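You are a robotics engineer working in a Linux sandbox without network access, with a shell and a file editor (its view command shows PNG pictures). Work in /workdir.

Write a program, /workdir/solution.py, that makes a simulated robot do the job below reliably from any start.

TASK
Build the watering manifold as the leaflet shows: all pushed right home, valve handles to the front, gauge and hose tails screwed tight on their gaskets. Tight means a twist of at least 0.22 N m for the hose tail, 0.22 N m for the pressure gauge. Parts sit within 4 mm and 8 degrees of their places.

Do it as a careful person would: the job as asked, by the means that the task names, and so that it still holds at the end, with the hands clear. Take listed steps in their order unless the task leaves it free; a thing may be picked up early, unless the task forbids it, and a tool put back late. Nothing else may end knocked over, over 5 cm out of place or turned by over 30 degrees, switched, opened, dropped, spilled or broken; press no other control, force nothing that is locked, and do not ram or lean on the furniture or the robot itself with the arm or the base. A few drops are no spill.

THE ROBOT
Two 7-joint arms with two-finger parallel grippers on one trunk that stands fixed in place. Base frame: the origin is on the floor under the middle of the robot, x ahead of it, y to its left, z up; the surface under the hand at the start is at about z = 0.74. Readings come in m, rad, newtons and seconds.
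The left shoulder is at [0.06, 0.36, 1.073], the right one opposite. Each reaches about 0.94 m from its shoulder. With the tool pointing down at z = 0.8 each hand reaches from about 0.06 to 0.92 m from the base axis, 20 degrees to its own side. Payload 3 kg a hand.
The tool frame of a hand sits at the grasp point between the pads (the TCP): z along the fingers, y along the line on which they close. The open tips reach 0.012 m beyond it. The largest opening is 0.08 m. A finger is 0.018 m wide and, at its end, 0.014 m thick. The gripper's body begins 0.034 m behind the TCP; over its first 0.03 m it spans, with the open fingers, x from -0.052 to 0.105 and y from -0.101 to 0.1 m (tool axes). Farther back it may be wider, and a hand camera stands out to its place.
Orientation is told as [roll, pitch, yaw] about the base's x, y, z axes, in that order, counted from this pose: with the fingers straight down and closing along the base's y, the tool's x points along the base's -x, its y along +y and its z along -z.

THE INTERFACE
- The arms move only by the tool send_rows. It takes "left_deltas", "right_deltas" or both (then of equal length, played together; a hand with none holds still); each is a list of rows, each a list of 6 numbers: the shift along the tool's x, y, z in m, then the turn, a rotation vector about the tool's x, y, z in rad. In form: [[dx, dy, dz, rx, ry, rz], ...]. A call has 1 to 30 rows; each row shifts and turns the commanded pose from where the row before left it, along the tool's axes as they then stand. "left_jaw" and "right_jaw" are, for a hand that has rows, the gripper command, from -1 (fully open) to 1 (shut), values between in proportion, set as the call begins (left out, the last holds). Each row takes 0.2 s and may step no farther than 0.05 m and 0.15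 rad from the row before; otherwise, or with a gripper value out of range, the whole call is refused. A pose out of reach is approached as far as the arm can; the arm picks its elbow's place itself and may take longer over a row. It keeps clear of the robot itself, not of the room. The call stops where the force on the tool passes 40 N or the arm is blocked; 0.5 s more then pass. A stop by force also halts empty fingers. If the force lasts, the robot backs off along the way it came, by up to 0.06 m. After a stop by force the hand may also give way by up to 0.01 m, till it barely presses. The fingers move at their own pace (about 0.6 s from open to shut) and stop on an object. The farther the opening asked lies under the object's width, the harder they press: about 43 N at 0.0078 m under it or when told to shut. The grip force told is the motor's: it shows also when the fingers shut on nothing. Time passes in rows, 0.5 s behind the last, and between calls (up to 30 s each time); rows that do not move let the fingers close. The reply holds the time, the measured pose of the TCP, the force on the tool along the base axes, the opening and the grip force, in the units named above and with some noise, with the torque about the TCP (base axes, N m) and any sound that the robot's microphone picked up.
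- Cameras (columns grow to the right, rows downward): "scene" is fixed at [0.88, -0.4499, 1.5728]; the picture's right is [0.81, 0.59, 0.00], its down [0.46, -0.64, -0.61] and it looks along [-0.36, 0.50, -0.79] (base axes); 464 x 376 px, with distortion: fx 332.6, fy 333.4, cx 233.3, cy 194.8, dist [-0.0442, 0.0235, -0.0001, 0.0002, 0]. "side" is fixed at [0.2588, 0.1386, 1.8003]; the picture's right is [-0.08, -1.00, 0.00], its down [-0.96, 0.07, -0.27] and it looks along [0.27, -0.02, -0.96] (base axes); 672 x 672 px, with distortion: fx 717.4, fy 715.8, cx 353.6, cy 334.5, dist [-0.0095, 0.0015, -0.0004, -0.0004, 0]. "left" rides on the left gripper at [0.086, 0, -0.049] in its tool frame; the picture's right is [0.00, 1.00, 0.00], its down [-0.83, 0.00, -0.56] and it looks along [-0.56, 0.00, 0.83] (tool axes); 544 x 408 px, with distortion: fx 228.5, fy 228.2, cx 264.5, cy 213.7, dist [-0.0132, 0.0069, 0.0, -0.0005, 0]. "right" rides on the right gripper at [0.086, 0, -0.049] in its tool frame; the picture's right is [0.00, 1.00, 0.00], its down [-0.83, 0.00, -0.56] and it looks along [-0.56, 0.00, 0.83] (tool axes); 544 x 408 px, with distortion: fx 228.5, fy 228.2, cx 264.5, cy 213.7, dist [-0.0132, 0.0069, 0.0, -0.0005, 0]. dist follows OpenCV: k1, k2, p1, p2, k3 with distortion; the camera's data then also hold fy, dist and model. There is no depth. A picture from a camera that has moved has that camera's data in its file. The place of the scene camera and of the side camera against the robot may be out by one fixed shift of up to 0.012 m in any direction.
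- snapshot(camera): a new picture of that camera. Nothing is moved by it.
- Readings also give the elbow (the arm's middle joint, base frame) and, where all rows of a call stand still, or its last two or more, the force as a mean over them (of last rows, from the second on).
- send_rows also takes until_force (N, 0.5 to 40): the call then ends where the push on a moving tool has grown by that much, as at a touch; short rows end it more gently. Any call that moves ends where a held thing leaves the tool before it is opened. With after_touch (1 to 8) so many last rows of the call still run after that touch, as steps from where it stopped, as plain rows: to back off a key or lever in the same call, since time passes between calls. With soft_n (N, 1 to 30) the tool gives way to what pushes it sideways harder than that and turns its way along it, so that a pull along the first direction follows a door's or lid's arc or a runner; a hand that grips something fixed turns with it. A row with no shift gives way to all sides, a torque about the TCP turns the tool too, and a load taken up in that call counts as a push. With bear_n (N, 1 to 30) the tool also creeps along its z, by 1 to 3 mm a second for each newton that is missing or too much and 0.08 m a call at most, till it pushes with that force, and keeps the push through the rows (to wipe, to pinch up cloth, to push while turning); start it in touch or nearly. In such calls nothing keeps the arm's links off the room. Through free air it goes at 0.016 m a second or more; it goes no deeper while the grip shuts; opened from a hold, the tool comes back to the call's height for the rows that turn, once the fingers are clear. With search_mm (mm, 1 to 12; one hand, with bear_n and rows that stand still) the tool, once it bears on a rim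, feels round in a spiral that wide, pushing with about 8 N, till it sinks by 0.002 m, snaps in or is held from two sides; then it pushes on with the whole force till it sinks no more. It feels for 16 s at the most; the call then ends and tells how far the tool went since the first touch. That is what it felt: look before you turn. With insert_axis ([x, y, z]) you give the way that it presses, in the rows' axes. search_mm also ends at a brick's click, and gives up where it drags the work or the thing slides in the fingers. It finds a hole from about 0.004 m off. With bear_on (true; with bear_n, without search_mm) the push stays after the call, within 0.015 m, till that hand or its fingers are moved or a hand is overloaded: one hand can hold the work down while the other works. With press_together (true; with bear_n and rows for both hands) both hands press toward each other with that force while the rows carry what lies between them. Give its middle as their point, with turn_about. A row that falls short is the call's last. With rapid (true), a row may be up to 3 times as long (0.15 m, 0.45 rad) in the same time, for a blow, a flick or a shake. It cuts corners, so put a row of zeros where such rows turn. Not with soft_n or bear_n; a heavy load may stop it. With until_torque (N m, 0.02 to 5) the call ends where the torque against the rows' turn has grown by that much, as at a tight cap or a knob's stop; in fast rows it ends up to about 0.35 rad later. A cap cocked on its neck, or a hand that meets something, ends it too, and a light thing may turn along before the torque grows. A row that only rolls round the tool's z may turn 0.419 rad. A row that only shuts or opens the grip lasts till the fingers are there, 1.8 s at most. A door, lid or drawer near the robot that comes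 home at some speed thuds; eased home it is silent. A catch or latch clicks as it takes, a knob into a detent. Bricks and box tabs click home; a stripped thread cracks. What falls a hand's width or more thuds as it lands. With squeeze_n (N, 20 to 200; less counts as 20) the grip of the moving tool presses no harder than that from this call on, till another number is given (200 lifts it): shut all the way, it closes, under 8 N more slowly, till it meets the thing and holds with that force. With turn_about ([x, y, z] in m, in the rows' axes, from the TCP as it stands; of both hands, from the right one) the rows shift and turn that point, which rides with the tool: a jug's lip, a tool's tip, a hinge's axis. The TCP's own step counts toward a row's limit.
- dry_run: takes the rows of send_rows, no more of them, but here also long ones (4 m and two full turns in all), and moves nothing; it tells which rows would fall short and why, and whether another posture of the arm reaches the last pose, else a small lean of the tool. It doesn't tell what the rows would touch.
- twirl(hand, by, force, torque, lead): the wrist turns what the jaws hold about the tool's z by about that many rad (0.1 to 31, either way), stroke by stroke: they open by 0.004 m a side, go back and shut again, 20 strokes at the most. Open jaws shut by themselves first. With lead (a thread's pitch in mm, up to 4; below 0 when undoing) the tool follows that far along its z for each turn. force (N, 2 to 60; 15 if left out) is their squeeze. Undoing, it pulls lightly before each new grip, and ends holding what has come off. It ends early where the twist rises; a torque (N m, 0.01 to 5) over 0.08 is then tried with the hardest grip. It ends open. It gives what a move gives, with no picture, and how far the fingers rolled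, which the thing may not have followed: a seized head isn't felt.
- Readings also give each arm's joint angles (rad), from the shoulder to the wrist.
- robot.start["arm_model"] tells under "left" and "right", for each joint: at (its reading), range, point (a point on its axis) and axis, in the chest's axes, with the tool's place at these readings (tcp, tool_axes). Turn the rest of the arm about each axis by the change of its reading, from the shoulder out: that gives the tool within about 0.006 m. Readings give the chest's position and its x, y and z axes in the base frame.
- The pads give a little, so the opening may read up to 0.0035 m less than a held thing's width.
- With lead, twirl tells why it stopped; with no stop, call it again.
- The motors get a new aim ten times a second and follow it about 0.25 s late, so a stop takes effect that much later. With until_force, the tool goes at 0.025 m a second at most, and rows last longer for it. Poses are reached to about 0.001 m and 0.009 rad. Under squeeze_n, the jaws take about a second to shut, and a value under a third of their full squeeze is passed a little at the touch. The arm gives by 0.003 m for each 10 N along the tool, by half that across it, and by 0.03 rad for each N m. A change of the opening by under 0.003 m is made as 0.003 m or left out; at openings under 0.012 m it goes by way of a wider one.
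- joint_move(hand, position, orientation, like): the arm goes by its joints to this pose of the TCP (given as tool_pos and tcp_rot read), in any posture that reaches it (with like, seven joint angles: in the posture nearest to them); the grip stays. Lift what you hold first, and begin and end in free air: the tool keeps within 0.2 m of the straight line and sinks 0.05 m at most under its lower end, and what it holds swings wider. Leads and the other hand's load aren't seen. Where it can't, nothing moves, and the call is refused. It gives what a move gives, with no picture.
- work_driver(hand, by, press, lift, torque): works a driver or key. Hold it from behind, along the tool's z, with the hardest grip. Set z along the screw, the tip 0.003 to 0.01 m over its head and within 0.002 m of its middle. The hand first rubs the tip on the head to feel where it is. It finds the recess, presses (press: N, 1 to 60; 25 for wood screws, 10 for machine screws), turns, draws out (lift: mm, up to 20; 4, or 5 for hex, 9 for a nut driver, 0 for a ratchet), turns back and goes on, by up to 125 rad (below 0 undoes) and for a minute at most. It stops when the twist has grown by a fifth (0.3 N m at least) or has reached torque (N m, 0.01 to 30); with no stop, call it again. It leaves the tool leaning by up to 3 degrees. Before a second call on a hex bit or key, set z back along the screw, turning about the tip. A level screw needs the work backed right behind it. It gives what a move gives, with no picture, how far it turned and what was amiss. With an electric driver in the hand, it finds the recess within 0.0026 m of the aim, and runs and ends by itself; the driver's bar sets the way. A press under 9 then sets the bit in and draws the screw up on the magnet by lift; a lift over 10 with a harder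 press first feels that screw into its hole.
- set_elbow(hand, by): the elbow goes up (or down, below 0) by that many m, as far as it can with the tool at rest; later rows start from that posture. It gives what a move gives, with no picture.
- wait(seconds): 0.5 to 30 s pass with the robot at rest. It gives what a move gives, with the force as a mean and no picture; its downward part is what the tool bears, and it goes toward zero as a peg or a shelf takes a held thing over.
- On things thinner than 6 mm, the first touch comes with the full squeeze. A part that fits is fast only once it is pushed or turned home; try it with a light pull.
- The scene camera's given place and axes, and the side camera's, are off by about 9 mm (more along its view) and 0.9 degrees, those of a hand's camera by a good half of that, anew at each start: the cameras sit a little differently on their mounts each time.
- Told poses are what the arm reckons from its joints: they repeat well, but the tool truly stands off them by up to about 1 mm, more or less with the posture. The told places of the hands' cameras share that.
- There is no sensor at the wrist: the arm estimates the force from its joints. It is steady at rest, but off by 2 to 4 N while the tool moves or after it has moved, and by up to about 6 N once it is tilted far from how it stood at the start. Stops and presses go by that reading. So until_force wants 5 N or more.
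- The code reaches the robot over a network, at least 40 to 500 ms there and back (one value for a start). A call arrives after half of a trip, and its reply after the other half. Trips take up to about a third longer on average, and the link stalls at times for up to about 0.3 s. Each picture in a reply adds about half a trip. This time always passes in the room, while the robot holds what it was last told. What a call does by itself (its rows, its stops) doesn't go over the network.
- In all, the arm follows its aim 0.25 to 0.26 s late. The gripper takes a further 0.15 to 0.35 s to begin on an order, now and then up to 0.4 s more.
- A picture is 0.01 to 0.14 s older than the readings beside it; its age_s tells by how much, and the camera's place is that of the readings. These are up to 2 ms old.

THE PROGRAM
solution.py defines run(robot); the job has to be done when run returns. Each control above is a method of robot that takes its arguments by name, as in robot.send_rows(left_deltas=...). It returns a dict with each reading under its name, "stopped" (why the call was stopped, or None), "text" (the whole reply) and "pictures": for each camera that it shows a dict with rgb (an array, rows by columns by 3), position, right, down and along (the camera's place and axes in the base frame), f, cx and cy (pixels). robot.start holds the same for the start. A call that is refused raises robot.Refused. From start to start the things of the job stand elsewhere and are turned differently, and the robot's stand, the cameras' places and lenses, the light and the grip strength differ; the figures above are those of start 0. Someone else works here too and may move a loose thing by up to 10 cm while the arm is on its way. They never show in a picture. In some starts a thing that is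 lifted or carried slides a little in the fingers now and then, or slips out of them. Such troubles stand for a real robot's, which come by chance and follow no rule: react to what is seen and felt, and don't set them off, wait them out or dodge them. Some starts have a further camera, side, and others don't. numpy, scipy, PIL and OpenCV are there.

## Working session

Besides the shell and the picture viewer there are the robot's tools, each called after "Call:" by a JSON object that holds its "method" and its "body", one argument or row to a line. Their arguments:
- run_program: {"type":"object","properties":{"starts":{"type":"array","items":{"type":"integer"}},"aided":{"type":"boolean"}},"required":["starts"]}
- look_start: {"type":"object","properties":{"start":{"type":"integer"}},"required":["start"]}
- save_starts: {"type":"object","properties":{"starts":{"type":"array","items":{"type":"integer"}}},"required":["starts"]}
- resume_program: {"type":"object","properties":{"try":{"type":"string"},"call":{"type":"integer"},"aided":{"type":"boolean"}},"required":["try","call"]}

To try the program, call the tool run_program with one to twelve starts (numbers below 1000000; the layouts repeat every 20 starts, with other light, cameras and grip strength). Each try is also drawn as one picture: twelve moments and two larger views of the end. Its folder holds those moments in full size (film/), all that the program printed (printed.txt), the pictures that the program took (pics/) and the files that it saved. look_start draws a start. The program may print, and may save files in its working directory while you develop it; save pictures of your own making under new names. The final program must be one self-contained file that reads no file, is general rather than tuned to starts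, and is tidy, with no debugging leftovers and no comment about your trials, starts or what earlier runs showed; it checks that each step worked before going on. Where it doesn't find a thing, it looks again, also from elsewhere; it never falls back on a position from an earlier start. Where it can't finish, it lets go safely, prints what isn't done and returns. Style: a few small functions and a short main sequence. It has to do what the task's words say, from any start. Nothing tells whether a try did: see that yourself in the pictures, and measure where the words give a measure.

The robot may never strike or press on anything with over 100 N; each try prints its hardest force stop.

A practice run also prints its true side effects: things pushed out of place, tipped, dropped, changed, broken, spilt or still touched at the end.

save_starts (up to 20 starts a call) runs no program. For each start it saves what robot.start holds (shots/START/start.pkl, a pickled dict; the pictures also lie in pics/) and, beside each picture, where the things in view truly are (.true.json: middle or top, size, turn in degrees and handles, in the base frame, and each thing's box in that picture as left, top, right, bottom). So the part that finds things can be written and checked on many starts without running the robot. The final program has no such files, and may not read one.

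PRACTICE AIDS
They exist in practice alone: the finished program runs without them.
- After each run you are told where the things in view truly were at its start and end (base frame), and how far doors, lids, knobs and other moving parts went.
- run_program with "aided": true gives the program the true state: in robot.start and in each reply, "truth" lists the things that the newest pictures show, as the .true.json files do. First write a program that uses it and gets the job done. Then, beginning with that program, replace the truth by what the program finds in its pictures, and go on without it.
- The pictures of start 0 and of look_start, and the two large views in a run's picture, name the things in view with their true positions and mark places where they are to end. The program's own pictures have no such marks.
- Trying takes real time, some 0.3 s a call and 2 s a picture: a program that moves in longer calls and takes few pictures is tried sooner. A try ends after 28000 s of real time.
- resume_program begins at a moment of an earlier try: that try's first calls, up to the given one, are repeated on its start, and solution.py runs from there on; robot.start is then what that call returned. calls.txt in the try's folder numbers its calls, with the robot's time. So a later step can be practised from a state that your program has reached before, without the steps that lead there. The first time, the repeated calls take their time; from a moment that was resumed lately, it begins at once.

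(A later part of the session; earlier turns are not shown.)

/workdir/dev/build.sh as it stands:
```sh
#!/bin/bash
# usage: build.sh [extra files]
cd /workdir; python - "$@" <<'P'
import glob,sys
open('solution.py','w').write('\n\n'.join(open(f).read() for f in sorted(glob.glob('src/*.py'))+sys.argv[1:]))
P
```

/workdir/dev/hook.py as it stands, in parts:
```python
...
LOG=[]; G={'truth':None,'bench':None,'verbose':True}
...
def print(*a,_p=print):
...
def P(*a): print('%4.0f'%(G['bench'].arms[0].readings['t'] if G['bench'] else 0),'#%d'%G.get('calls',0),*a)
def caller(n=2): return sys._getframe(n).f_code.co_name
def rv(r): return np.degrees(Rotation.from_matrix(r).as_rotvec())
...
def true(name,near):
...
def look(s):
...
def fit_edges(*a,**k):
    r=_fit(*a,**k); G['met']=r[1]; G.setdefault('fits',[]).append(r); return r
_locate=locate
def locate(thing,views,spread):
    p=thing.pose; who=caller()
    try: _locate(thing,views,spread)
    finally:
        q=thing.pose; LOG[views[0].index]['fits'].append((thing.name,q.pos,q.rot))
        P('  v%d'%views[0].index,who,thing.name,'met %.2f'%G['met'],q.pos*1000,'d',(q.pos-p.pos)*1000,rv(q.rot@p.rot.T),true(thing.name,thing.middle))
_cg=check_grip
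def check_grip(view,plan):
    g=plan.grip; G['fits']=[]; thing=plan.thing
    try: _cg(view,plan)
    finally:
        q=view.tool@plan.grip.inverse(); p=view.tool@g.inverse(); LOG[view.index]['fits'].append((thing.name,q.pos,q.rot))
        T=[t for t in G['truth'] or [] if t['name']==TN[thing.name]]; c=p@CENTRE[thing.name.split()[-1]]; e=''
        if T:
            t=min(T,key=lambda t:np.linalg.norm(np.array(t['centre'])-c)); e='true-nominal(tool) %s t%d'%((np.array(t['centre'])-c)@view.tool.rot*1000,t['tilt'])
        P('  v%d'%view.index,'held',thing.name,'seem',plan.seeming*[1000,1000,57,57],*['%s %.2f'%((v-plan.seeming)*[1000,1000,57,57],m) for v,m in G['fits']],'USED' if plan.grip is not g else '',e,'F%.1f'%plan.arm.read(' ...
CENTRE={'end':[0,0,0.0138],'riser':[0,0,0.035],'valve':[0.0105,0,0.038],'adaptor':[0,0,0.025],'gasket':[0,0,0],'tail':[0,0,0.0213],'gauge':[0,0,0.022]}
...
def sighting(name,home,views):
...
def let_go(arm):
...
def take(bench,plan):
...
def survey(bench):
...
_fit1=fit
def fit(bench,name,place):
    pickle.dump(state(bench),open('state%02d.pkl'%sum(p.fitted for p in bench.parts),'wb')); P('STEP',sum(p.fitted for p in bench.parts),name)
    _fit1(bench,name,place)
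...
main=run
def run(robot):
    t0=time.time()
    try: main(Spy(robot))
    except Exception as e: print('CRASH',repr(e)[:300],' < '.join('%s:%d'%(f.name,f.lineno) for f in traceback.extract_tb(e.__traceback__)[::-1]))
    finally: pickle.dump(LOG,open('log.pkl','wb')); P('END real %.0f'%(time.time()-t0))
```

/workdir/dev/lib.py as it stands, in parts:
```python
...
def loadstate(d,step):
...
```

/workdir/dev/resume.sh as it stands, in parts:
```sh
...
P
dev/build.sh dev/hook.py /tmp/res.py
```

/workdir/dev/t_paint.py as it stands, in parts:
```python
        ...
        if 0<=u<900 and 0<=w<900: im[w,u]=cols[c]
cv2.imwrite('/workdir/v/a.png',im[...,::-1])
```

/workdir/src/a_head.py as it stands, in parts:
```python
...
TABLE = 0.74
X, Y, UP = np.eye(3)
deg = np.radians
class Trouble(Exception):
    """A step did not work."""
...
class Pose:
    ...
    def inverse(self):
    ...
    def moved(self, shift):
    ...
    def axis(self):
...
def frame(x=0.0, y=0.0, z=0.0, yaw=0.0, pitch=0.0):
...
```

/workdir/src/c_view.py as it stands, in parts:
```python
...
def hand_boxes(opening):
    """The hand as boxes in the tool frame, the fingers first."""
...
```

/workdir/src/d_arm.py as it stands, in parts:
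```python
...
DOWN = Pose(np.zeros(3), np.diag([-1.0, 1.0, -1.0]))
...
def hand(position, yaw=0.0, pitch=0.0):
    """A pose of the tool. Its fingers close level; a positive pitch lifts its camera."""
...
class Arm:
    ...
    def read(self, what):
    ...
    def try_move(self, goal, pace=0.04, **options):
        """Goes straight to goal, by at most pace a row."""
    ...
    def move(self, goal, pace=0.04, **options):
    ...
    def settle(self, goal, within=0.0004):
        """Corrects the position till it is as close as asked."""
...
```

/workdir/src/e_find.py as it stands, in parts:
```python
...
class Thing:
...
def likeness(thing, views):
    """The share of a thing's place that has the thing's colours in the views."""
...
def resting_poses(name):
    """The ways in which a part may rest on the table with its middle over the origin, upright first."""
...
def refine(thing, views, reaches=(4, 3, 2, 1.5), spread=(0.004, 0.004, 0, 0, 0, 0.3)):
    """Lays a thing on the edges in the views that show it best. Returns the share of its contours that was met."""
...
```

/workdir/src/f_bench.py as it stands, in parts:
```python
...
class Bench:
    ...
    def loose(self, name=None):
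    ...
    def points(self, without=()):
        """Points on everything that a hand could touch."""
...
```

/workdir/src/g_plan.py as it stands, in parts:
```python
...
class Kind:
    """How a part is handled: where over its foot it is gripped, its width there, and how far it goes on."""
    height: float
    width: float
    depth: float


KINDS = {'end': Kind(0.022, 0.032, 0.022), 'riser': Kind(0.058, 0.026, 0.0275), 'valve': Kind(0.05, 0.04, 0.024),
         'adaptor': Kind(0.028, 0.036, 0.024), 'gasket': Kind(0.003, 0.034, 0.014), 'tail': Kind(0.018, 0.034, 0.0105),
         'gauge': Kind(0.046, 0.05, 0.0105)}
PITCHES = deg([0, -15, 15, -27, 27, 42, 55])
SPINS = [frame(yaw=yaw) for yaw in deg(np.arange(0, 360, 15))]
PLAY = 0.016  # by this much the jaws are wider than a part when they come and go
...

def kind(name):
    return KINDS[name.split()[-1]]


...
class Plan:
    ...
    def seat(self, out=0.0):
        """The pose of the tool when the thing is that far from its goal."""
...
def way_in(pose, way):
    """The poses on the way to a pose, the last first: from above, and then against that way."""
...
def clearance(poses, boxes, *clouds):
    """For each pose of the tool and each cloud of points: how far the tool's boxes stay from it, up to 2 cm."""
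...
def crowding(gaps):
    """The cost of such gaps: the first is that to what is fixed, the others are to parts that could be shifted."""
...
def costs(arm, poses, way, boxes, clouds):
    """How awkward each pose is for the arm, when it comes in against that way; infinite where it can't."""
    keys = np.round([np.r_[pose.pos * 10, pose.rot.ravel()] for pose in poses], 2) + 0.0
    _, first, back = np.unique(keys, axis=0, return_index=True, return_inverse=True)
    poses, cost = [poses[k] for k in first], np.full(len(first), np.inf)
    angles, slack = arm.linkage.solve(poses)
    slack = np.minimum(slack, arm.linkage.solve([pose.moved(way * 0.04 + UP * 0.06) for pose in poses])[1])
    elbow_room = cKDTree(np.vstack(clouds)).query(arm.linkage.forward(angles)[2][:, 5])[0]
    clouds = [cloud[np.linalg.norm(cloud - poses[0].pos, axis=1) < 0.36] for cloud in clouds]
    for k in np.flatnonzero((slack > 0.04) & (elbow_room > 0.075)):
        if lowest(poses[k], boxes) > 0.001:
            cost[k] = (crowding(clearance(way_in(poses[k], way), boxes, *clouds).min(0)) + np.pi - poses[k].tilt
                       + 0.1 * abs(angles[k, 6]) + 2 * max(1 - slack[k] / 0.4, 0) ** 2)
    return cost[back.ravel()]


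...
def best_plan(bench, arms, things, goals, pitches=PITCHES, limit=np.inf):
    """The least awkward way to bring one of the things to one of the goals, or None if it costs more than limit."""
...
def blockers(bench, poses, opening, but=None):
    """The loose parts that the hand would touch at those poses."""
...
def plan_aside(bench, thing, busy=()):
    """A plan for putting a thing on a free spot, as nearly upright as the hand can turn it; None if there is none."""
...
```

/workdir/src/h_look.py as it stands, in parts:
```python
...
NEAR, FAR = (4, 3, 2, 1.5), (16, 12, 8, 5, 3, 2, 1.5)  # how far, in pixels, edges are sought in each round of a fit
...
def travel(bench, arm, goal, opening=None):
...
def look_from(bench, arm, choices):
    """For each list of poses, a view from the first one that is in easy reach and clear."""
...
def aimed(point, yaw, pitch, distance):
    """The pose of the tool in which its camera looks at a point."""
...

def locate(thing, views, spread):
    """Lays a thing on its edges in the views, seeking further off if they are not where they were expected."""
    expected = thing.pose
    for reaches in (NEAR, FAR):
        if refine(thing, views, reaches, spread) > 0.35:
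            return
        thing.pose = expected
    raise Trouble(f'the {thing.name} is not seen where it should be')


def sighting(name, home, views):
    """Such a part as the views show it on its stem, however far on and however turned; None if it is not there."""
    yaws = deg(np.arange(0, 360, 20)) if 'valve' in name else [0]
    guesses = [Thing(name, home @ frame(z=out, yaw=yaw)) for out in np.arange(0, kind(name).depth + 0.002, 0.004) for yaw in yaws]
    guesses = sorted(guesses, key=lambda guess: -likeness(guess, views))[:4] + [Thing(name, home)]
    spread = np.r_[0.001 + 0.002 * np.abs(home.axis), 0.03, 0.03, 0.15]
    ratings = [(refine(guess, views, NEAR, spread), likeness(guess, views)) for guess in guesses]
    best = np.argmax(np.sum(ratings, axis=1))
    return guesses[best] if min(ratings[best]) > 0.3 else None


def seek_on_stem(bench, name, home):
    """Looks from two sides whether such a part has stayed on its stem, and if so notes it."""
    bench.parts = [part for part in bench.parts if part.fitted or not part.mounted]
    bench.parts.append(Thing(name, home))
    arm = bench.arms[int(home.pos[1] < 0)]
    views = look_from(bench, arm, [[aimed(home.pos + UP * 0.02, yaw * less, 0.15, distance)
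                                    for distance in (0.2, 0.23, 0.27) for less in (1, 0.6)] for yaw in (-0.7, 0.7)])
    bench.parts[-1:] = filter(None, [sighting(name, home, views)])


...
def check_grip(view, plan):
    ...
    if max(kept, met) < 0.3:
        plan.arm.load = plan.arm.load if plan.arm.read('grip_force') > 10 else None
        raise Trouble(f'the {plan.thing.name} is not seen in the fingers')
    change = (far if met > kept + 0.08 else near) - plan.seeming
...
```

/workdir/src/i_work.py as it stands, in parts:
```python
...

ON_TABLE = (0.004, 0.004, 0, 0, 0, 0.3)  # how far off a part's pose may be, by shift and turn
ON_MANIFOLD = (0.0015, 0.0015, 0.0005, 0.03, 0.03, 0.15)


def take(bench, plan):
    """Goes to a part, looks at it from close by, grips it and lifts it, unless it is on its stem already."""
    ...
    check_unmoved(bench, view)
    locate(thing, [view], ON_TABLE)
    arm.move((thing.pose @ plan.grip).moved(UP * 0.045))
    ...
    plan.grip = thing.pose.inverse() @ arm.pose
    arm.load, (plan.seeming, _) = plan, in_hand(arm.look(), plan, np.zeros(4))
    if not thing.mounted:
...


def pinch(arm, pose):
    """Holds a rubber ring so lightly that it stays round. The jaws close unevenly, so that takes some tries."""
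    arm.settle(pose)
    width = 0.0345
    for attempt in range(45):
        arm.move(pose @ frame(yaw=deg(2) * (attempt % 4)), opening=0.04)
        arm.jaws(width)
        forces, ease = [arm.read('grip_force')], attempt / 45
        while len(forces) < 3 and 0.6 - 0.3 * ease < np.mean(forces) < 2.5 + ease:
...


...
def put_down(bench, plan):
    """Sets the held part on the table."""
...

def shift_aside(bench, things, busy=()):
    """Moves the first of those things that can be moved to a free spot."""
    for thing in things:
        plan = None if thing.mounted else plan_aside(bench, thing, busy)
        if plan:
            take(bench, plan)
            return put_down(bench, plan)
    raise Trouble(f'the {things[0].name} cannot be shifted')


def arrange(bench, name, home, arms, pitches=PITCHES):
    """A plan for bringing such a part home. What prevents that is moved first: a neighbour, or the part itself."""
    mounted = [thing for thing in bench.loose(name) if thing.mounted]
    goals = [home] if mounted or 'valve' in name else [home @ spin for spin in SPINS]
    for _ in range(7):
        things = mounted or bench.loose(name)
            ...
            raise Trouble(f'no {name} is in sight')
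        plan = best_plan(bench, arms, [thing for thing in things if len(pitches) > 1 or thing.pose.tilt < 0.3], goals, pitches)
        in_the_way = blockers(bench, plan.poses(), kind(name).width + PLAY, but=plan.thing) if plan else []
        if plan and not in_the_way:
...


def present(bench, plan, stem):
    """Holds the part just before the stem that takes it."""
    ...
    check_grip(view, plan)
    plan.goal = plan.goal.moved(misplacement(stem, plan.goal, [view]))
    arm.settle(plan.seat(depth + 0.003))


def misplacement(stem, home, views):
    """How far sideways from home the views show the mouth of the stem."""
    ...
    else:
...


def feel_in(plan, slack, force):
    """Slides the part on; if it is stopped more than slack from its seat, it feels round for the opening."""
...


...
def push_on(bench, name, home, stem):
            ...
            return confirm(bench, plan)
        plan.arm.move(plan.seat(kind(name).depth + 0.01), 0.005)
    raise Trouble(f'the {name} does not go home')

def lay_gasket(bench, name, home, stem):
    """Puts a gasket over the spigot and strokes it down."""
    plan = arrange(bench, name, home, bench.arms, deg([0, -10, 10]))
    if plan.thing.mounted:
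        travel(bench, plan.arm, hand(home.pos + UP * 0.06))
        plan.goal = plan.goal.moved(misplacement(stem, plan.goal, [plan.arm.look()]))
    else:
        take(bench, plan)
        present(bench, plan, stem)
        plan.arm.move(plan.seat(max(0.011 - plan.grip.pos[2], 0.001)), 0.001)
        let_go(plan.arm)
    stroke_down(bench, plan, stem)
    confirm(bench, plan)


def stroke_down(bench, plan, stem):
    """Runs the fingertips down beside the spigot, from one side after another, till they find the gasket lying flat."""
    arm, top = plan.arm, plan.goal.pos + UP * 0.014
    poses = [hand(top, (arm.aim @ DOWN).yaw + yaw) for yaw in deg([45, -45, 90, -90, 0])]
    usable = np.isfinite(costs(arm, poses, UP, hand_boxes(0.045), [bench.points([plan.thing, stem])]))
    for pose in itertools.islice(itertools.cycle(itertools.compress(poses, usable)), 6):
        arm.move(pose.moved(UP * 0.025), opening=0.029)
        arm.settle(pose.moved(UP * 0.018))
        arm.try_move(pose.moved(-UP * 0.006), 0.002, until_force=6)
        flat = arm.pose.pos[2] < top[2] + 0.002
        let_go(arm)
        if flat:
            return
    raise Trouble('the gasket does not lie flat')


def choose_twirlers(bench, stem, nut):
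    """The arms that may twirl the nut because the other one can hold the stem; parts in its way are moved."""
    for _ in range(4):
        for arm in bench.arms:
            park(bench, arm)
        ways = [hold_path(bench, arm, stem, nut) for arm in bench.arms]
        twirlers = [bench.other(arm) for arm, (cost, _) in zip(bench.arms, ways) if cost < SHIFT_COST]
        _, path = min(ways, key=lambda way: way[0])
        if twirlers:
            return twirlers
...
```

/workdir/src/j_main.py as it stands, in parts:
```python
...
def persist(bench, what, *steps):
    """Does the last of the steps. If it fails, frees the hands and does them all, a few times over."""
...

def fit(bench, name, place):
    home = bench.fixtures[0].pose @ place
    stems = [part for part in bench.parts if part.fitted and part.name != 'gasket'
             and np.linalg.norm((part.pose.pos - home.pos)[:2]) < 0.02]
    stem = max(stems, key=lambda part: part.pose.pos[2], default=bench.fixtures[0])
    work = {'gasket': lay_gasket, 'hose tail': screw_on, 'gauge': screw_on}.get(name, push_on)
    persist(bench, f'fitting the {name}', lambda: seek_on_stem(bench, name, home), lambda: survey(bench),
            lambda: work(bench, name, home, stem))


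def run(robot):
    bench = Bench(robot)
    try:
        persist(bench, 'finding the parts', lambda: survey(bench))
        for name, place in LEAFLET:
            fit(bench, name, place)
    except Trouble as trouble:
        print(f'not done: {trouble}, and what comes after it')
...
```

```bash
cd /workdir && python - <<'E'
import re
def sub(f,a,b,n=1):
    s=open(f).read(); assert s.count(a)>=1,(f,a); 
    if n: assert s.count(a)==n,(f,a,s.count(a))
    open(f,'w').write(s.replace(a,b))
g,h,i,j='src/g_plan.py','src/h_look.py','src/i_work.py','src/j_main.py'
sub(g,'''    """How a part is handled: where over its foot it is gripped, its width there, and how far it goes on."""
    height: float
    width: float
    depth: float
''','''    """How a part is handled."""
    height: float  # where it is gripped, over its foot
    width: float  # its width there
    depth: float  # how far it goes onto its stem
    slide: float  # how far it may slide in the fingers and still be held
''')
s=open(g).read(); a=s.index('KINDS = {'); b=s.index('PITCHES =')
s=s[:a]+'''KINDS = {'end': Kind(0.022, 0.032, 0.022, 0), 'riser': Kind(0.058, 0.026, 0.0275, 0.02),
         'valve': Kind(0.05, 0.04, 0.024, 0.02), 'spigot': Kind(0.08, 0.026, 0, 0),
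         'adaptor': Kind(0.028, 0.036, 0.024, 0.02), 'gasket': Kind(0.003, 0.034, 0.014, 0),
         'tail': Kind(0.018, 0.034, 0.0105, 0.01), 'gauge': Kind(0.046, 0.05, 0.0105, 0.01)}
'''+s[b:]
open(g,'w').write(s)
sub(g,'''def kind(name):
    return KINDS[name.split()[-1]]
''','''def kind(thing):
    """A valve that lies on its side has its handle in the way, so it is taken by its spigot."""
    return KINDS['spigot' if 'valve' in thing.name and thing.pose.tilt > 1 else thing.name.split()[-1]]
''')
for f in (g,h,i):
    s=open(f).read(); s=re.sub(r'kind\(([a-z.]+)\.name\)',r'kind(\1)',s); open(f,'w').write(s)
sub(h,'''    guesses = [Thing(name, home @ frame(z=out, yaw=yaw)) for out in np.arange(0, kind(name).depth + 0.002, 0.004) for yaw in yaws]
    guesses = sorted(guesses, key=lambda guess: -likeness(guess, views))[:4] + [Thing(name, home)]
''','''    seated = Thing(name, home)
    guesses = [Thing(name, home @ frame(z=out, yaw=yaw)) for out in np.arange(0, kind(seated).depth + 0.002, 0.004) for yaw in yaws]
    guesses = sorted(guesses, key=lambda guess: -likeness(guess, views))[:4] + [seated]
''')
s=open(h).read(); a=s.index('def seek_on_stem')
s=s[:a]+'''def look_at_stem(bench, name, home, stem):
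    """Looks from two sides whether such a part has stayed on its stem. Returns it, or None."""
    arm = bench.arms[int(home.pos[1] < 0)]
    bench.parts.append(Thing(name, home))
    views = look_from(bench, arm, [[aimed(home.pos + UP * 0.02, yaw * less, 0.15, distance)
                                    for distance in (0.2, 0.23, 0.27) for less in (1, 0.6)] for yaw in (-0.7, 0.7)])
    return sighting(name, home, views)


def misplacement(stem, home, view):
    """How far sideways from home the view shows the mouth of the stem."""
    seen, mouth = replace(stem), home @ (UP * 0.01)
    lean = 0.03 * stem.fitted
    if refine(seen, [view], NEAR, (0.0015, 0.0015, 0.0005, lean, lean, 5 * lean)) < 0.35:
        return np.zeros(3)
    shift = seen.pose @ (stem.pose.inverse() @ mouth) - mouth
    return shift - home.axis * (shift @ home.axis)


def slid(grip, values):
    """The grip after the thing has shifted along the tool's axes and tipped between the pads."""
    return grip @ frame(*values[:3], pitch=values[3]).inverse()


def in_hand(view, plan, values, spread):
    """Fits the held thing to a view. Returns how it has slid, and the share of its contours that was met."""
    return fit_edges([view], [plan.thing.shape], lambda values: [view.tool @ slid(plan.grip, values).inverse()],
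                     values, np.array(spread))


def check_grip(view, plan):
    """Corrects the grip if the view shows that the thing has slid since it was taken."""
    down = -UP @ (plan.thing.pose @ plan.grip).rot
    _, kept = in_hand(view, plan, plan.seeming, (0.0003, 0.0003, 0.0003, 0.005))
    fits = [in_hand(view, plan, plan.seeming + np.r_[down * slide, pitch], (0.0003, 0.0003, 0.001, 0.03))
            for slide in np.arange(0, kind(plan.thing).slide, 0.003) for pitch in np.arange(-3, 4) * 0.08]
    values, met = max(fits, key=lambda fit: fit[1], default=(None, 0))
    if met > kept + 0.15:
        plan.grip, plan.seeming = slid(plan.grip, values - plan.seeming), plan.seeming
'''
s=s.replace('''        plan.grip, plan.seeming = slid(plan.grip, values - plan.seeming), plan.seeming
''','''        plan.grip = slid(plan.grip, values - plan.seeming)
''')
s=s.replace('''def locate(thing, views, spread):
    """Lays a thing on its edges in the views, seeking further off if they are not where they were expected."""
    expected = thing.pose
    for reaches in (NEAR, FAR):
        if refine(thing, views, reaches, spread) > 0.35:''','''def locate(thing, view):
    """Lays a loose part on its edges in the view, seeking further off if they are not where they were expected."""
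    expected = thing.pose
    for reaches in (NEAR, FAR):
        if refine(thing, [view], reaches) > 0.35:''')
open(h,'w').write(s)
sub(i,'''ON_TABLE = (0.004, 0.004, 0, 0, 0, 0.3)  # how far off a part's pose may be, by shift and turn
ON_MANIFOLD = (0.0015, 0.0015, 0.0005, 0.03, 0.03, 0.15)


''','')
sub(i,"locate(thing, [view], ON_TABLE)","locate(thing, view)")
sub(i,"arm.load, (plan.seeming, _) = plan, in_hand(arm.look(), plan, np.zeros(4))","arm.load = plan\n    plan.seeming, _ = in_hand(arm.look(), plan, np.zeros(4), (0.002, 0.002, 0.002, 0.02))")
s=open(i).read(); a=s.index('def misplacement'); b=s.index('def feel_in'); s=s[:a]+s[b:]
a=s.index('def lay_gasket'); b=s.index('def choose_twirlers')
s=s[:a]+'''def lay_gasket(bench, name, home, stem):
    """Puts a gasket over the spigot and strokes it down."""
    ring = next((ring for ring in bench.loose(name) if ring.mounted), None)
    if not ring:
        plan = arrange(bench, name, home, bench.arms, deg([0, -10, 10]))
        take(bench, plan)
        present(bench, plan, stem)
        plan.arm.move(plan.seat(max(0.011 - plan.grip.pos[2], 0.001)), 0.001)
        let_go(plan.arm)
        if not stroke_down(bench, plan.arm, plan.goal, stem):
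            raise Trouble('the gasket is not on the spigot')
        ring = plan.thing
    ring.pose, ring.fitted = home, True


def feel_for_gasket(bench, name, home, stem):
    """Feels whether a gasket has stayed on the spigot, and strokes it down. Returns it, or None."""
    arm = bench.arms[int(home.pos[1] < 0)]
    travel(bench, arm, hand(home.pos + UP * 0.06))
    return Thing(name, home) if stroke_down(bench, arm, home.moved(misplacement(stem, home, arm.look())), stem) else None


def stroke_down(bench, arm, home, stem):
    """Runs the fingertips down beside the spigot, from side after side, till they get as low as a flat gasket lets them.

    Tells whether there is a gasket: without one they get lower still.
    """
    top = home.pos + UP * 0.014
    poses = [hand(top, (arm.aim @ DOWN).yaw + yaw) for yaw in deg([45, -45, 90, -90, 0])]
    usable = np.isfinite(costs(arm, poses, UP, hand_boxes(0.045), [bench.points([stem])]))
    for pose in itertools.islice(itertools.cycle(itertools.compress(poses, usable)), 6):
        arm.move(pose.moved(UP * 0.025), opening=0.029)
        arm.settle(pose.moved(UP * 0.018))
        arm.try_move(pose.moved(-UP * 0.006), 0.002, until_force=6)
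        gap = arm.pose.pos[2] - top[2]
        let_go(arm)
        if gap < 0.002:
            return gap > -0.0022
    raise Trouble('the gasket does not lie flat')


'''+s[b:]
open(i,'w').write(s)
sub(i,"misplacement(stem, plan.goal, [view])","misplacement(stem, plan.goal, view)")
sub(i,'''        plan = best_plan(bench, arms, [thing for thing in things if len(pitches) > 1 or thing.pose.tilt < 0.3], goals, pitches)
        in_the_way = blockers(bench, plan.poses(), kind(name).width + PLAY, but=plan.thing) if plan else []''','''        plan = best_plan(bench, arms, [thing for thing in things if thing.pose.tilt < home.tilt + 0.3], goals, pitches)
        in_the_way = blockers(bench, plan.poses(), kind(plan.thing).width + PLAY, but=plan.thing) if plan else []''')
sub(i,"plan.seat(kind(name).depth + 0.01)","plan.seat(kind(plan.thing).depth + 0.01)")
sub(i,'''    arm.settle(pose)
    width = 0.0345
''','''    arm.settle(pose)
    if pose.pos[2] < TABLE + 0.018:
        arm.try_move(pose.moved(-UP * 0.006), 0.002, until_force=6)
        pose = pose.moved(UP * (arm.pose.pos[2] - pose.pos[2] + 0.0004))
    width = 0.0345
''')
s=open(j).read(); a=s.index('def fit('); b=s.index('def run(')
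s=s[:a]+'''def fit(bench, name, place):
    """Fits one part. After a mishap it first finds out whether the part has stayed on its stem, and where all else is."""
    home = bench.fixtures[0].pose @ place
    stems = [part for part in bench.parts if part.fitted and part.name != 'gasket'
             and np.linalg.norm((part.pose.pos - home.pos)[:2]) < 0.02]
    stem = max(stems, key=lambda part: part.pose.pos[2], default=bench.fixtures[0])
    work = {'gasket': lay_gasket, 'hose tail': screw_on, 'gauge': screw_on}.get(name, push_on)

    def take_stock():
        stayed = (feel_for_gasket if name == 'gasket' else look_at_stem)(bench, name, home, stem)
        bench.parts = [part for part in bench.parts if part.fitted or not part.mounted] + ([stayed] if stayed else [])
        survey(bench)

    persist(bench, f'fitting the {name}', take_stock, lambda: work(bench, name, home, stem))


'''+s[b:]
open(j,'w').write(s)

# hook
k='dev/hook.py'; s=open(k).read()
a=s.index('_locate=locate'); b=s.index('_cg=check_grip')
s=s[:a]+'''_locate=locate
def locate(thing,view):
    p=thing.pose; who=caller()
    try: _locate(thing,view)
    finally:
        q=thing.pose; LOG[view.index]['fits'].append((thing.name,q.pos,q.rot))
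        P('  v%d'%view.index,who,thing.name,'met %.2f'%G['met'],q.pos*1000,'d',(q.pos-p.pos)*1000,rv(q.rot@p.rot.T),true(thing.name,thing.middle))
_mis=misplacement
def misplacement(stem,home,view):
    r=_mis(stem,home,view); P('  v%d'%view.index,'misplacement',stem.name,'met %.2f'%G['met'],r*1000,true(stem.name,stem.middle)); return r
'''+s[b:]
s=s.replace("""'seem',plan.seeming*[1000,1000,57,57],*['%s %.2f'%((v-plan.seeming)*[1000,1000,57,57],m) for v,m in G['fits']],""","""*['%s %.2f'%((v-plan.seeming)*[1000,1000,1000,57],m) for v,m in (G['fits'][0],max(G['fits'],key=lambda f:f[1]))],""")
open(k,'w').write(s)
E
grep -n "kind(name)" src/*.py; cat > /tmp/t3.py <<'E'
exec(open('/workdir/dev/lib.py').read())
b=loadstate('040_start1',7); rng=np.random.default_rng(1)
for name in ('yellow valve','riser','adaptor','stop end','gauge','hose tail'):
  th=Thing(name,None); b.parts=[p for p in b.parts if p.name!=name or p.fitted]+[th]; R=[]; t0=time.time()
  poses=[p for p in resting_poses(name) if p.tilt>0.3]
  for k in range(8):
    th.pose=poses[rng.integers(len(poses))].moved(b.spots[rng.integers(len(b.spots))]*[1,1,0])
    p=plan_aside(b,th)
    R.append('(%d,%d t%d y%d)'%(*th.pose.pos[:2]*100,np.degrees(th.pose.tilt),np.degrees(np.arctan2(*th.pose.axis[1::-1])))+('NONE' if not p else '%s%.1f/%d/%d>%d'%(p.arm.name[0],p.cost,180-np.degrees((th.pose@p.grip).tilt),180-np.degrees(p.seat().tilt),np.degrees(p.goal.tilt))))
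  print(name,'%.0fs'%(time.time()-t0),*R,flush=True); b.parts.remove(th)
E
python /tmp/t3.py
```

```text
yellow valve 2s (66,-44 t89 y-30)r2.7/0/89>0 (94,49 t89 y180)l3.2/54/34>0 (44,-31 t89 y0)r2.7/0/89>0 (95,-15 t89 y-150)NONE (61,52 t89 y150)l2.5/0/89>0 (67,-13 t89 y-120)r2.5/0/89>0 (86,-34 t89 y180)r2.4/0/89>0 (67,-21 t89 y180)r2.4/0/89>0
riser 2s (74,44 t89 y-150)l2.0/0/89>0 (40,-25 t89 y29)l2.1/0/89>0 (78,5 t89 y-59)NONE (69,-44 t89 y-59)r2.2/0/89>0 (58,-18 t89 y-90)r2.1/0/89>0 (84,-13 t89 y150)r2.0/0/89>0 (54,-37 t89 y29)r2.2/54/34>0 (63,-45 t89 y29)r2.2/41/47>0
adaptor 11s (47,-44 t180 y0)r2.2/54/20>104 (64,-23 t89 y119)r1.9/41/33>14 (48,-25 t89 y-30)r2.1/54/34>0 (56,58 t89 y180)l2.1/27/62>0 (77,-25 t89 y0)r0.3/0/0>89 (52,49 t89 y0)l2.1/54/34>0 (70,71 t89 y180)l2.0/27/62>0 (91,-10 t89 y29)NONE
stop end 13s (92,-45 t89 y-90)NONE (78,-37 t89 y29)r0.3/0/0>89 (71,-21 t89 y89)r2.0/41/33>14 (55,-47 t180 y0)r1.9/54/20>104 (48,-34 t89 y-90)r2.1/54/31>3 (93,60 t89 y119)NONE (71,40 t89 y150)l2.1/54/31>3 (46,-42 t89 y89)r2.1/54/31>3
gauge 2s (78,63 t70 y150)l1.7/0/69>0 (83,-9 t70 y150)r1.7/0/69>0 (76,-13 t70 y119)r1.9/27/42>0 (87,-47 t70 y-59)r3.3/41/41>70 (45,26 t70 y150)r1.7/54/14>0 (70,-11 t70 y-90)r1.7/0/69>0 (64,71 t70 y-30)l1.9/27/42>0 (45,-38 t70 y119)l1.6/15/54>0
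hose tail 9s (78,-9 t112 y150)r0.3/0/0>112 (84,-23 t112 y-90)NONE (73,62 t112 y59)l1.9/15/60>36 (53,-23 t112 y-90)r2.0/27/59>25 (84,-10 t112 y119)NONE (71,40 t112 y180)l1.7/27/27>112 (70,69 t112 y-120)l1.9/27/59>25 (78,0 t112 y-30)l1.0/14/14>112
```

```bash
cd /workdir && python - <<'E'
def sub(f,a,b):
    s=open(f).read(); assert s.count(a)==1,(f,a); open(f,'w').write(s.replace(a,b))
g='src/g_plan.py'
sub(g,"Kind(0.08, 0.026, 0, 0)","Kind(0.078, 0.026, 0, 0)")
sub(g,'''            cost[k] = (crowding(clearance(way_in(poses[k], way), boxes, *clouds).min(0)) + np.pi - poses[k].tilt
''','''            lean = np.pi - poses[k].tilt
            cost[k] = (crowding(clearance(way_in(poses[k], way), boxes, *clouds).min(0)) + lean * (0.6 + 0.4 * lean)
''')
E
cat > /tmp/t3.py <<'E'
exec(open('/workdir/dev/lib.py').read())
b=loadstate('040_start1',7); rng=np.random.default_rng(2)
im=np.full((700,1300,3),255,np.uint8); px=lambda p:(int((0.7-p[1])*1000),int((1.0-p[0])*1000))
for p in sorted(b.points(),key=lambda p:p[2]): c=int(220-(p[2]-0.74)*800); cv2.circle(im,px(p),2,(max(c,0),)*3,-1)
for name in ('yellow valve','riser','hose tail','adaptor'):
  th=Thing(name,None); keep=b.parts; b.parts=b.parts+[th]; R=[]; t0=time.time()
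  poses=[p for p in resting_poses(name) if 0.3<p.tilt<3]
  for k in range(30):
    while True:
        th.pose=poses[rng.integers(len(poses))].moved([rng.uniform(0.3,0.85),rng.uniform(-0.35,0.52),0])
        if cKDTree(b.points([th])).query(th.skin)[0].min()>0.004: break
    p=plan_aside(b,th); col=(0,0,255) if not p else (0,160,0) if p.goal.tilt<0.7 else (255,0,0)
    cv2.arrowedLine(im,px(th.pose.pos),px(th.pose@(UP*0.05)),col,2,tipLength=0.3); cv2.putText(im,name[0]+('' if not p else '%d/%d'%(180-np.degrees((th.pose@p.grip).tilt),180-np.degrees(p.seat().tilt))),px(th.pose.pos),0,0.4,col)
  print(name,'%.0fs'%(time.time()-t0),flush=True); b.parts=keep
cv2.imwrite('/workdir/v/a.png',im)
E
python /tmp/t3.py
```

```text
yellow valve 23s
riser 28s
hose tail 51s
adaptor 28s
```

View /workdir/v/a.png

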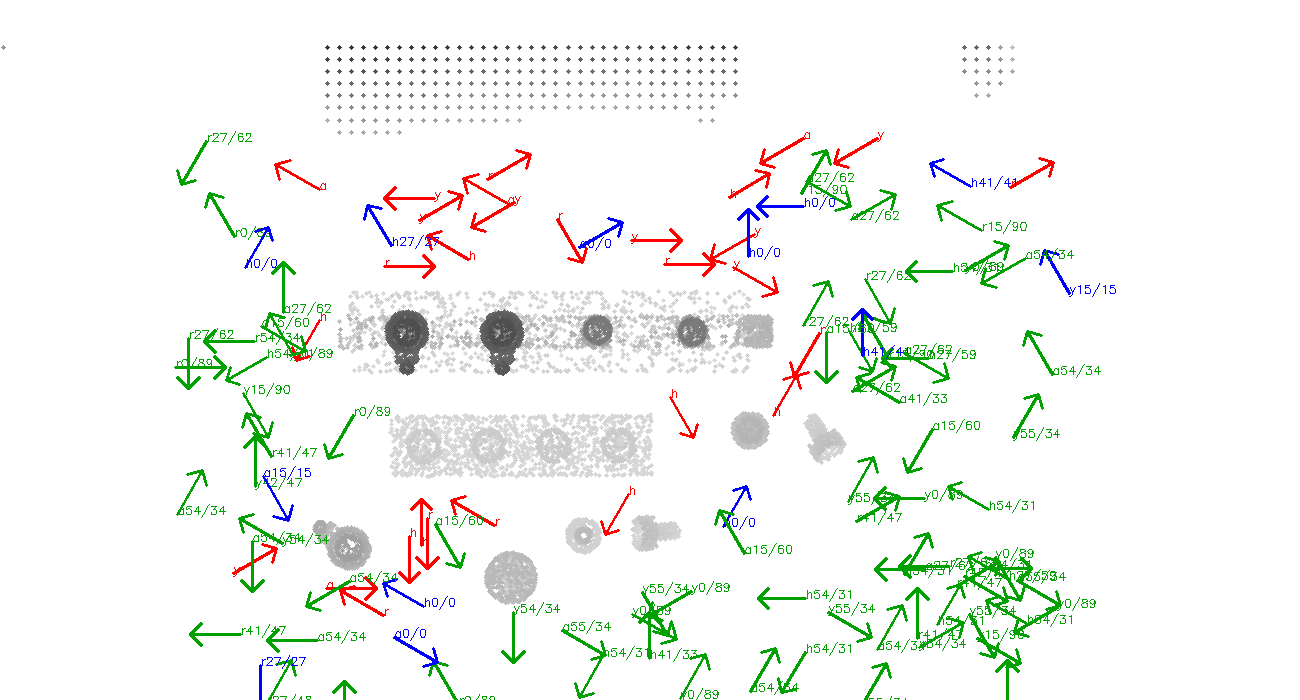

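```bash
cd /workdir && python - <<'E'
i='src/i_work.py'; s=open(i).read(); a=s.index('def shift_aside'); b=s.index('def arrange')
s=s[:a]+'''def shift_aside(bench, things, busy=()):
    """Moves the first of those things that can be moved to a free spot, or else one of their neighbours."""
    def distance(part):
        return min(np.linalg.norm(part.middle - thing.middle) for thing in things)

    neighbours = [part for part in sorted(bench.loose(), key=distance) if part not in things and distance(part) < 0.12]
    for thing in things + neighbours:
        plan = None if thing.mounted or thing.name == 'gasket' else plan_aside(bench, thing, busy)
        if plan:
            take(bench, plan)
            return put_down(bench, plan)
    raise Trouble(f'the {things[0].name} cannot be shifted')


'''+s[b:]
open(i,'w').write(s)
E
dev/build.sh dev/hook.py && python -m pyflakes solution.py 2>&1 | grep -v redefinition | head
```

```text
python3.13: No module named pyflakes
```

Call:
{"method": "run_program", "body": {
  "starts": [3,5,6,7,8,9,10,11],
  "aided": true
}}

```text
start 3: the simulator could not run this start; take another

start 5: the simulator could not run this start; take another

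start 6: the program ran to its end; ended at 861 s after 431 calls; force stops 0; side effects: none; picture: runs/041_start6/film.png
truly, at the start (base frame, m): white riser middle [0.393, 0.191, 0.775], turned -115.0 degrees; red outlet valve middle [0.727, 0.195, 0.778], turned -70.0 degrees; black gasket middle [0.501, 0.041, 0.761], turned -84.0 degrees; white riser middle [0.642, 0.251, 0.775], turned 84.0 degrees; blue outlet valve middle [0.477, 0.322, 0.778], turned -113.0 degrees; black gasket middle [0.508, -0.024, 0.761], turned -84.0 degrees; white riser middle [0.464, 0.249, 0.775], turned -106.0 degrees; yellow outlet valve middle [0.569, 0.247, 0.778], turned -94.0 degrees; black gasket middle [0.515, -0.088, 0.761], turned -84.0 degrees; white riser middle [0.705, -0.016, 0.775], turned -32.0 degrees; threaded adaptor middle [0.667, -0.275, 0.765], turned -155.0 degrees; black gasket middle [0.522, -0.153, 0.761], turned -84.0 degrees; grey stop end middle [0.765, -0.209, 0.754], turned -76.0 degrees; hose tail middle [0.372, -0.009, 0.761], turned -110.0 degrees; hose tail middle [0.387, -0.127, 0.754], turned -117.0 degrees; hose tail middle [0.453, -0.262, 0.761], turned -64.0 degrees
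truly, at the end (base frame, m): white riser middle [0.618, 0.048, 0.83], turned -146.0 degrees; red outlet valve middle [0.706, 0.201, 0.757], turned -55.0 degrees; black gasket middle [0.501, 0.041, 0.761], turned -84.0 degrees; white riser middle [0.618, -0.142, 0.83], turned 9.0 degrees; blue outlet valve middle [0.477, 0.322, 0.778], turned -113.0 degrees; black gasket middle [0.508, -0.024, 0.761], turned -84.0 degrees; white riser middle [0.618, -0.047, 0.83], turned -135.0 degrees; yellow outlet valve middle [0.569, 0.247, 0.778], turned -94.0 degrees; black gasket middle [0.515, -0.088, 0.761], turned -84.0 degrees; white riser middle [0.618, 0.143, 0.83], turned -16.0 degrees; threaded adaptor middle [0.377, 0.096, 0.765], turned -110.0 degrees; black gasket middle [0.523, -0.153, 0.761], turned -84.0 degrees; grey stop end middle [0.618, -0.209, 0.776], turned 180.0 degrees; hose tail middle [0.372, -0.009, 0.761], turned -110.0 degrees; hose tail middle [0.387, -0.127, 0.754], turned -117.0 degrees; hose tail middle [0.453, -0.262, 0.761], turned -64.0 degrees
fitting the stop end: the right hand did not get there: stopped in row 3 (right hand): the held thing left the tool; the commanded pose is now the measured one
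fitting the red valve: the left hand did not get there: stopped in row 4 (left hand): the held thing left the tool; the commanded pose is now the measured one
fitting the red valve: the fingers did not close on the red valve
fitting the red valve: the fingers did not close on the red valve
fitting the red valve: the fingers did not close on the red valve
fitting the red valve: the fingers did not close on the red valve
fitting the red valve: the fingers did not close on the red valve
not done: fitting the red valve, and what comes after it
 861 #431 END real 1230

start 7: the program ran to its end; ended at 1726 s after 924 calls; force stops 1, the hardest at 40 N; side effects: none; picture: runs/041_start7/film.png
truly, at the start (base frame, m): white riser middle [0.566, 0.416, 0.775], turned 162.0 degrees; red outlet valve middle [0.694, 0.272, 0.778], turned -115.0 degrees; black gasket middle [0.466, 0.057, 0.761], turned -91.0 degrees; white riser middle [0.627, -0.05, 0.775], turned 130.0 degrees; blue outlet valve middle [0.404, 0.348, 0.778], turned 175.0 degrees; black gasket middle [0.465, -0.008, 0.761], turned -91.0 degrees; white riser middle [0.32, -0.287, 0.775], turned 3.0 degrees; yellow outlet valve middle [0.442, 0.15, 0.778], turned 49.0 degrees; black gasket middle [0.464, -0.073, 0.761], turned -91.0 degrees; white riser middle [0.391, -0.105, 0.775], turned 99.0 degrees; threaded adaptor middle [0.544, -0.368, 0.765], turned -50.0 degrees; black gasket middle [0.462, -0.138, 0.761], turned -91.0 degrees; grey stop end middle [0.696, 0.044, 0.754], turned -178.0 degrees; hose tail middle [0.39, -0.039, 0.761], turned -105.0 degrees; hose tail middle [0.31, -0.069, 0.754], turned -144.0 degrees; hose tail middle [0.396, -0.153, 0.761], turned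 -90.0 degrees
truly, at the end (base frame, m): white riser middle [0.568, 0.047, 0.83], turned 118.0 degrees; red outlet valve middle [0.382, -0.027, 0.778], turned -112.0 degrees; black gasket middle [0.568, -0.048, 0.905], turned -105.0 degrees; white riser middle [0.568, 0.143, 0.83], turned 150.0 degrees; blue outlet valve middle [0.557, 0.047, 0.879], turned -91.0 degrees; black gasket middle [0.569, -0.142, 0.879], turned -170.0 degrees; white riser middle [0.568, -0.143, 0.83], turned 15.0 degrees; yellow outlet valve middle [0.557, -0.049, 0.879], turned -83.0 degrees; black gasket middle [0.568, 0.047, 0.905], turned -81.0 degrees; white riser middle [0.568, -0.048, 0.83], turned 122.0 degrees; threaded adaptor middle [0.568, -0.142, 0.866], turned -17.0 degrees; black gasket middle [0.393, -0.031, 0.804], turned -95.0 degrees; grey stop end middle [0.568, -0.209, 0.776], turned -180.0 degrees; hose tail middle [0.393, -0.031, 0.835], turned -106.0 degrees; hose tail middle [0.31, -0.069, 0.754], turned -144.0 degrees; hose tail middle [0.393, -0.219, 0.761], turned -88.0 degrees
fitting the hose tail: the left hand did not get there: it fell short
fitting the hose tail: the fingers did not close on the red valve
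fitting the hose tail: the fingers did not close on the red valve
fitting the hose tail: the fingers did not close on the red valve
fitting the hose tail: the fingers did not close on the red valve
fitting the hose tail: the hose tail is not where it was
not done: fitting the hose tail, and what comes after it
1726 #924 END real 2121

start 8: the simulator could not run this start; take another

start 9: the program ran to its end; ended at 1970 s after 738 calls; force stops 0; side effects: none; picture: runs/041_start9/film.png
truly, at the start (base frame, m): white riser middle [0.414, 0.254, 0.775], turned 121.0 degrees; red outlet valve middle [0.769, 0.279, 0.778], turned -11.0 degrees; black gasket middle [0.55, 0.134, 0.761], turned -86.0 degrees; white riser middle [0.807, 0.143, 0.775], turned -34.0 degrees; blue outlet valve middle [0.658, 0.263, 0.778], turned -79.0 degrees; black gasket middle [0.555, 0.07, 0.761], turned -86.0 degrees; white riser middle [0.483, -0.121, 0.775], turned 133.0 degrees; yellow outlet valve middle [0.553, 0.228, 0.778], turned -75.0 degrees; black gasket middle [0.56, 0.005, 0.761], turned -86.0 degrees; white riser middle [0.756, 0.069, 0.775], turned 116.0 degrees; threaded adaptor middle [0.521, -0.218, 0.765], turned -87.0 degrees; black gasket middle [0.565, -0.06, 0.761], turned -86.0 degrees; grey stop end middle [0.754, -0.097, 0.754], turned -64.0 degrees; hose tail middle [0.572, -0.152, 0.761], turned -129.0 degrees; hose tail middle [0.418, -0.068, 0.761], turned -90.0 degrees; hose tail middle [0.535, -0.294, 0.761], turned -127.0 degrees
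truly, at the end (base frame, m): white riser middle [0.668, -0.048, 0.83], turned 89.0 degrees; red outlet valve middle [0.657, 0.142, 0.879], turned -89.0 degrees; black gasket middle [0.668, 0.143, 0.905], turned -107.0 degrees; white riser middle [0.668, -0.142, 0.83], turned -46.0 degrees; blue outlet valve middle [0.657, 0.047, 0.879], turned -90.0 degrees; black gasket middle [0.668, -0.047, 0.905], turned -83.0 degrees; white riser middle [0.668, 0.047, 0.83], turned 135.0 degrees; yellow outlet valve middle [0.657, -0.048, 0.879], turned -90.0 degrees; black gasket middle [0.668, -0.143, 0.879], turned -45.0 degrees; white riser middle [0.668, 0.143, 0.83], turned 135.0 degrees; threaded adaptor middle [0.668, -0.142, 0.866], turned -73.0 degrees; black gasket middle [0.668, 0.047, 0.905], turned -75.0 degrees; grey stop end middle [0.668, -0.209, 0.776], turned 0.0 degrees; hose tail middle [0.668, -0.048, 0.928], turned -101.0 degrees; hose tail middle [0.668, 0.142, 0.928], turned -88.0 degrees; hose tail middle [0.668, 0.047, 0.928], turned -82.0 degrees
fitting the gasket: the gasket is not on the spigot
1969 #738 END real 2852

start 10: the simulator could not run this start; take another

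start 11: the program ran to its end; ended at 1788 s after 913 calls; force stops 1, the hardest at 40 N; side effects: none; picture: runs/041_start11/film.png
truly, at the start (base frame, m): white riser middle [0.644, 0.507, 0.775], turned 143.0 degrees; red outlet valve middle [0.713, 0.335, 0.778], turned -74.0 degrees; black gasket middle [0.5, 0.184, 0.761], turned -89.0 degrees; white riser middle [0.522, 0.523, 0.775], turned 165.0 degrees; blue outlet valve middle [0.509, 0.429, 0.778], turned -18.0 degrees; black gasket middle [0.502, 0.119, 0.761], turned -89.0 degrees; white riser middle [0.679, 0.137, 0.775], turned -122.0 degrees; yellow outlet valve middle [0.408, 0.281, 0.778], turned -87.0 degrees; black gasket middle [0.503, 0.054, 0.761], turned -89.0 degrees; white riser middle [0.45, -0.099, 0.775], turned 156.0 degrees; threaded adaptor middle [0.46, -0.199, 0.765], turned 44.0 degrees; black gasket middle [0.505, -0.011, 0.761], turned -89.0 degrees; grey stop end middle [0.66, -0.239, 0.754], turned 148.0 degrees; hose tail middle [0.426, 0.09, 0.754], turned 21.0 degrees; hose tail middle [0.537, -0.087, 0.754], turned -2.0 degrees; hose tail middle [0.374, -0.056, 0.761], turned -127.0 degrees
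truly, at the end (base frame, m): white riser middle [0.618, 0.242, 0.83], turned 112.0 degrees; red outlet valve middle [0.607, 0.242, 0.879], turned -91.0 degrees; black gasket middle [0.618, 0.148, 0.905], turned -110.0 degrees; white riser middle [0.618, 0.052, 0.83], turned 121.0 degrees; blue outlet valve middle [0.607, 0.147, 0.879], turned -89.0 degrees; black gasket middle [0.619, 0.052, 0.905], turned -105.0 degrees; white riser middle [0.618, -0.043, 0.83], turned 180.0 degrees; yellow outlet valve middle [0.608, 0.05, 0.879], turned -76.0 degrees; black gasket middle [0.619, 0.242, 0.905], turned -48.0 degrees; white riser middle [0.618, 0.147, 0.83], turned 170.0 degrees; threaded adaptor middle [0.619, -0.042, 0.866], turned 75.0 degrees; black gasket middle [0.559, -0.057, 0.742], turned -61.0 degrees; grey stop end middle [0.618, -0.109, 0.776], turned 0.0 degrees; hose tail middle [0.426, 0.09, 0.754], turned 21.0 degrees; hose tail middle [0.537, -0.088, 0.754], turned -2.0 degrees; hose tail middle [0.374, -0.056, 0.761], turned -127.0 degrees
fitting the riser: the left hand did not get there: stopped in row 3 (left hand): the held thing left the tool; the commanded pose is now the measured one
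fitting the riser: the riser is not seen in its place
fitting the gasket: the gasket is not on the spigot
fitting the gasket: the gasket is not on the spigot
fitting the gasket: the gasket is not on the spigot
fitting the gasket: no gasket is in sight
fitting the gasket: no gasket is in sight
fitting the gasket: no gasket is in sight
fitting the gasket: no gasket is in sight
fitting the gasket: no gasket is in sight
not done: fitting the gasket, and what comes after it
1788 #913 END real 2052
```

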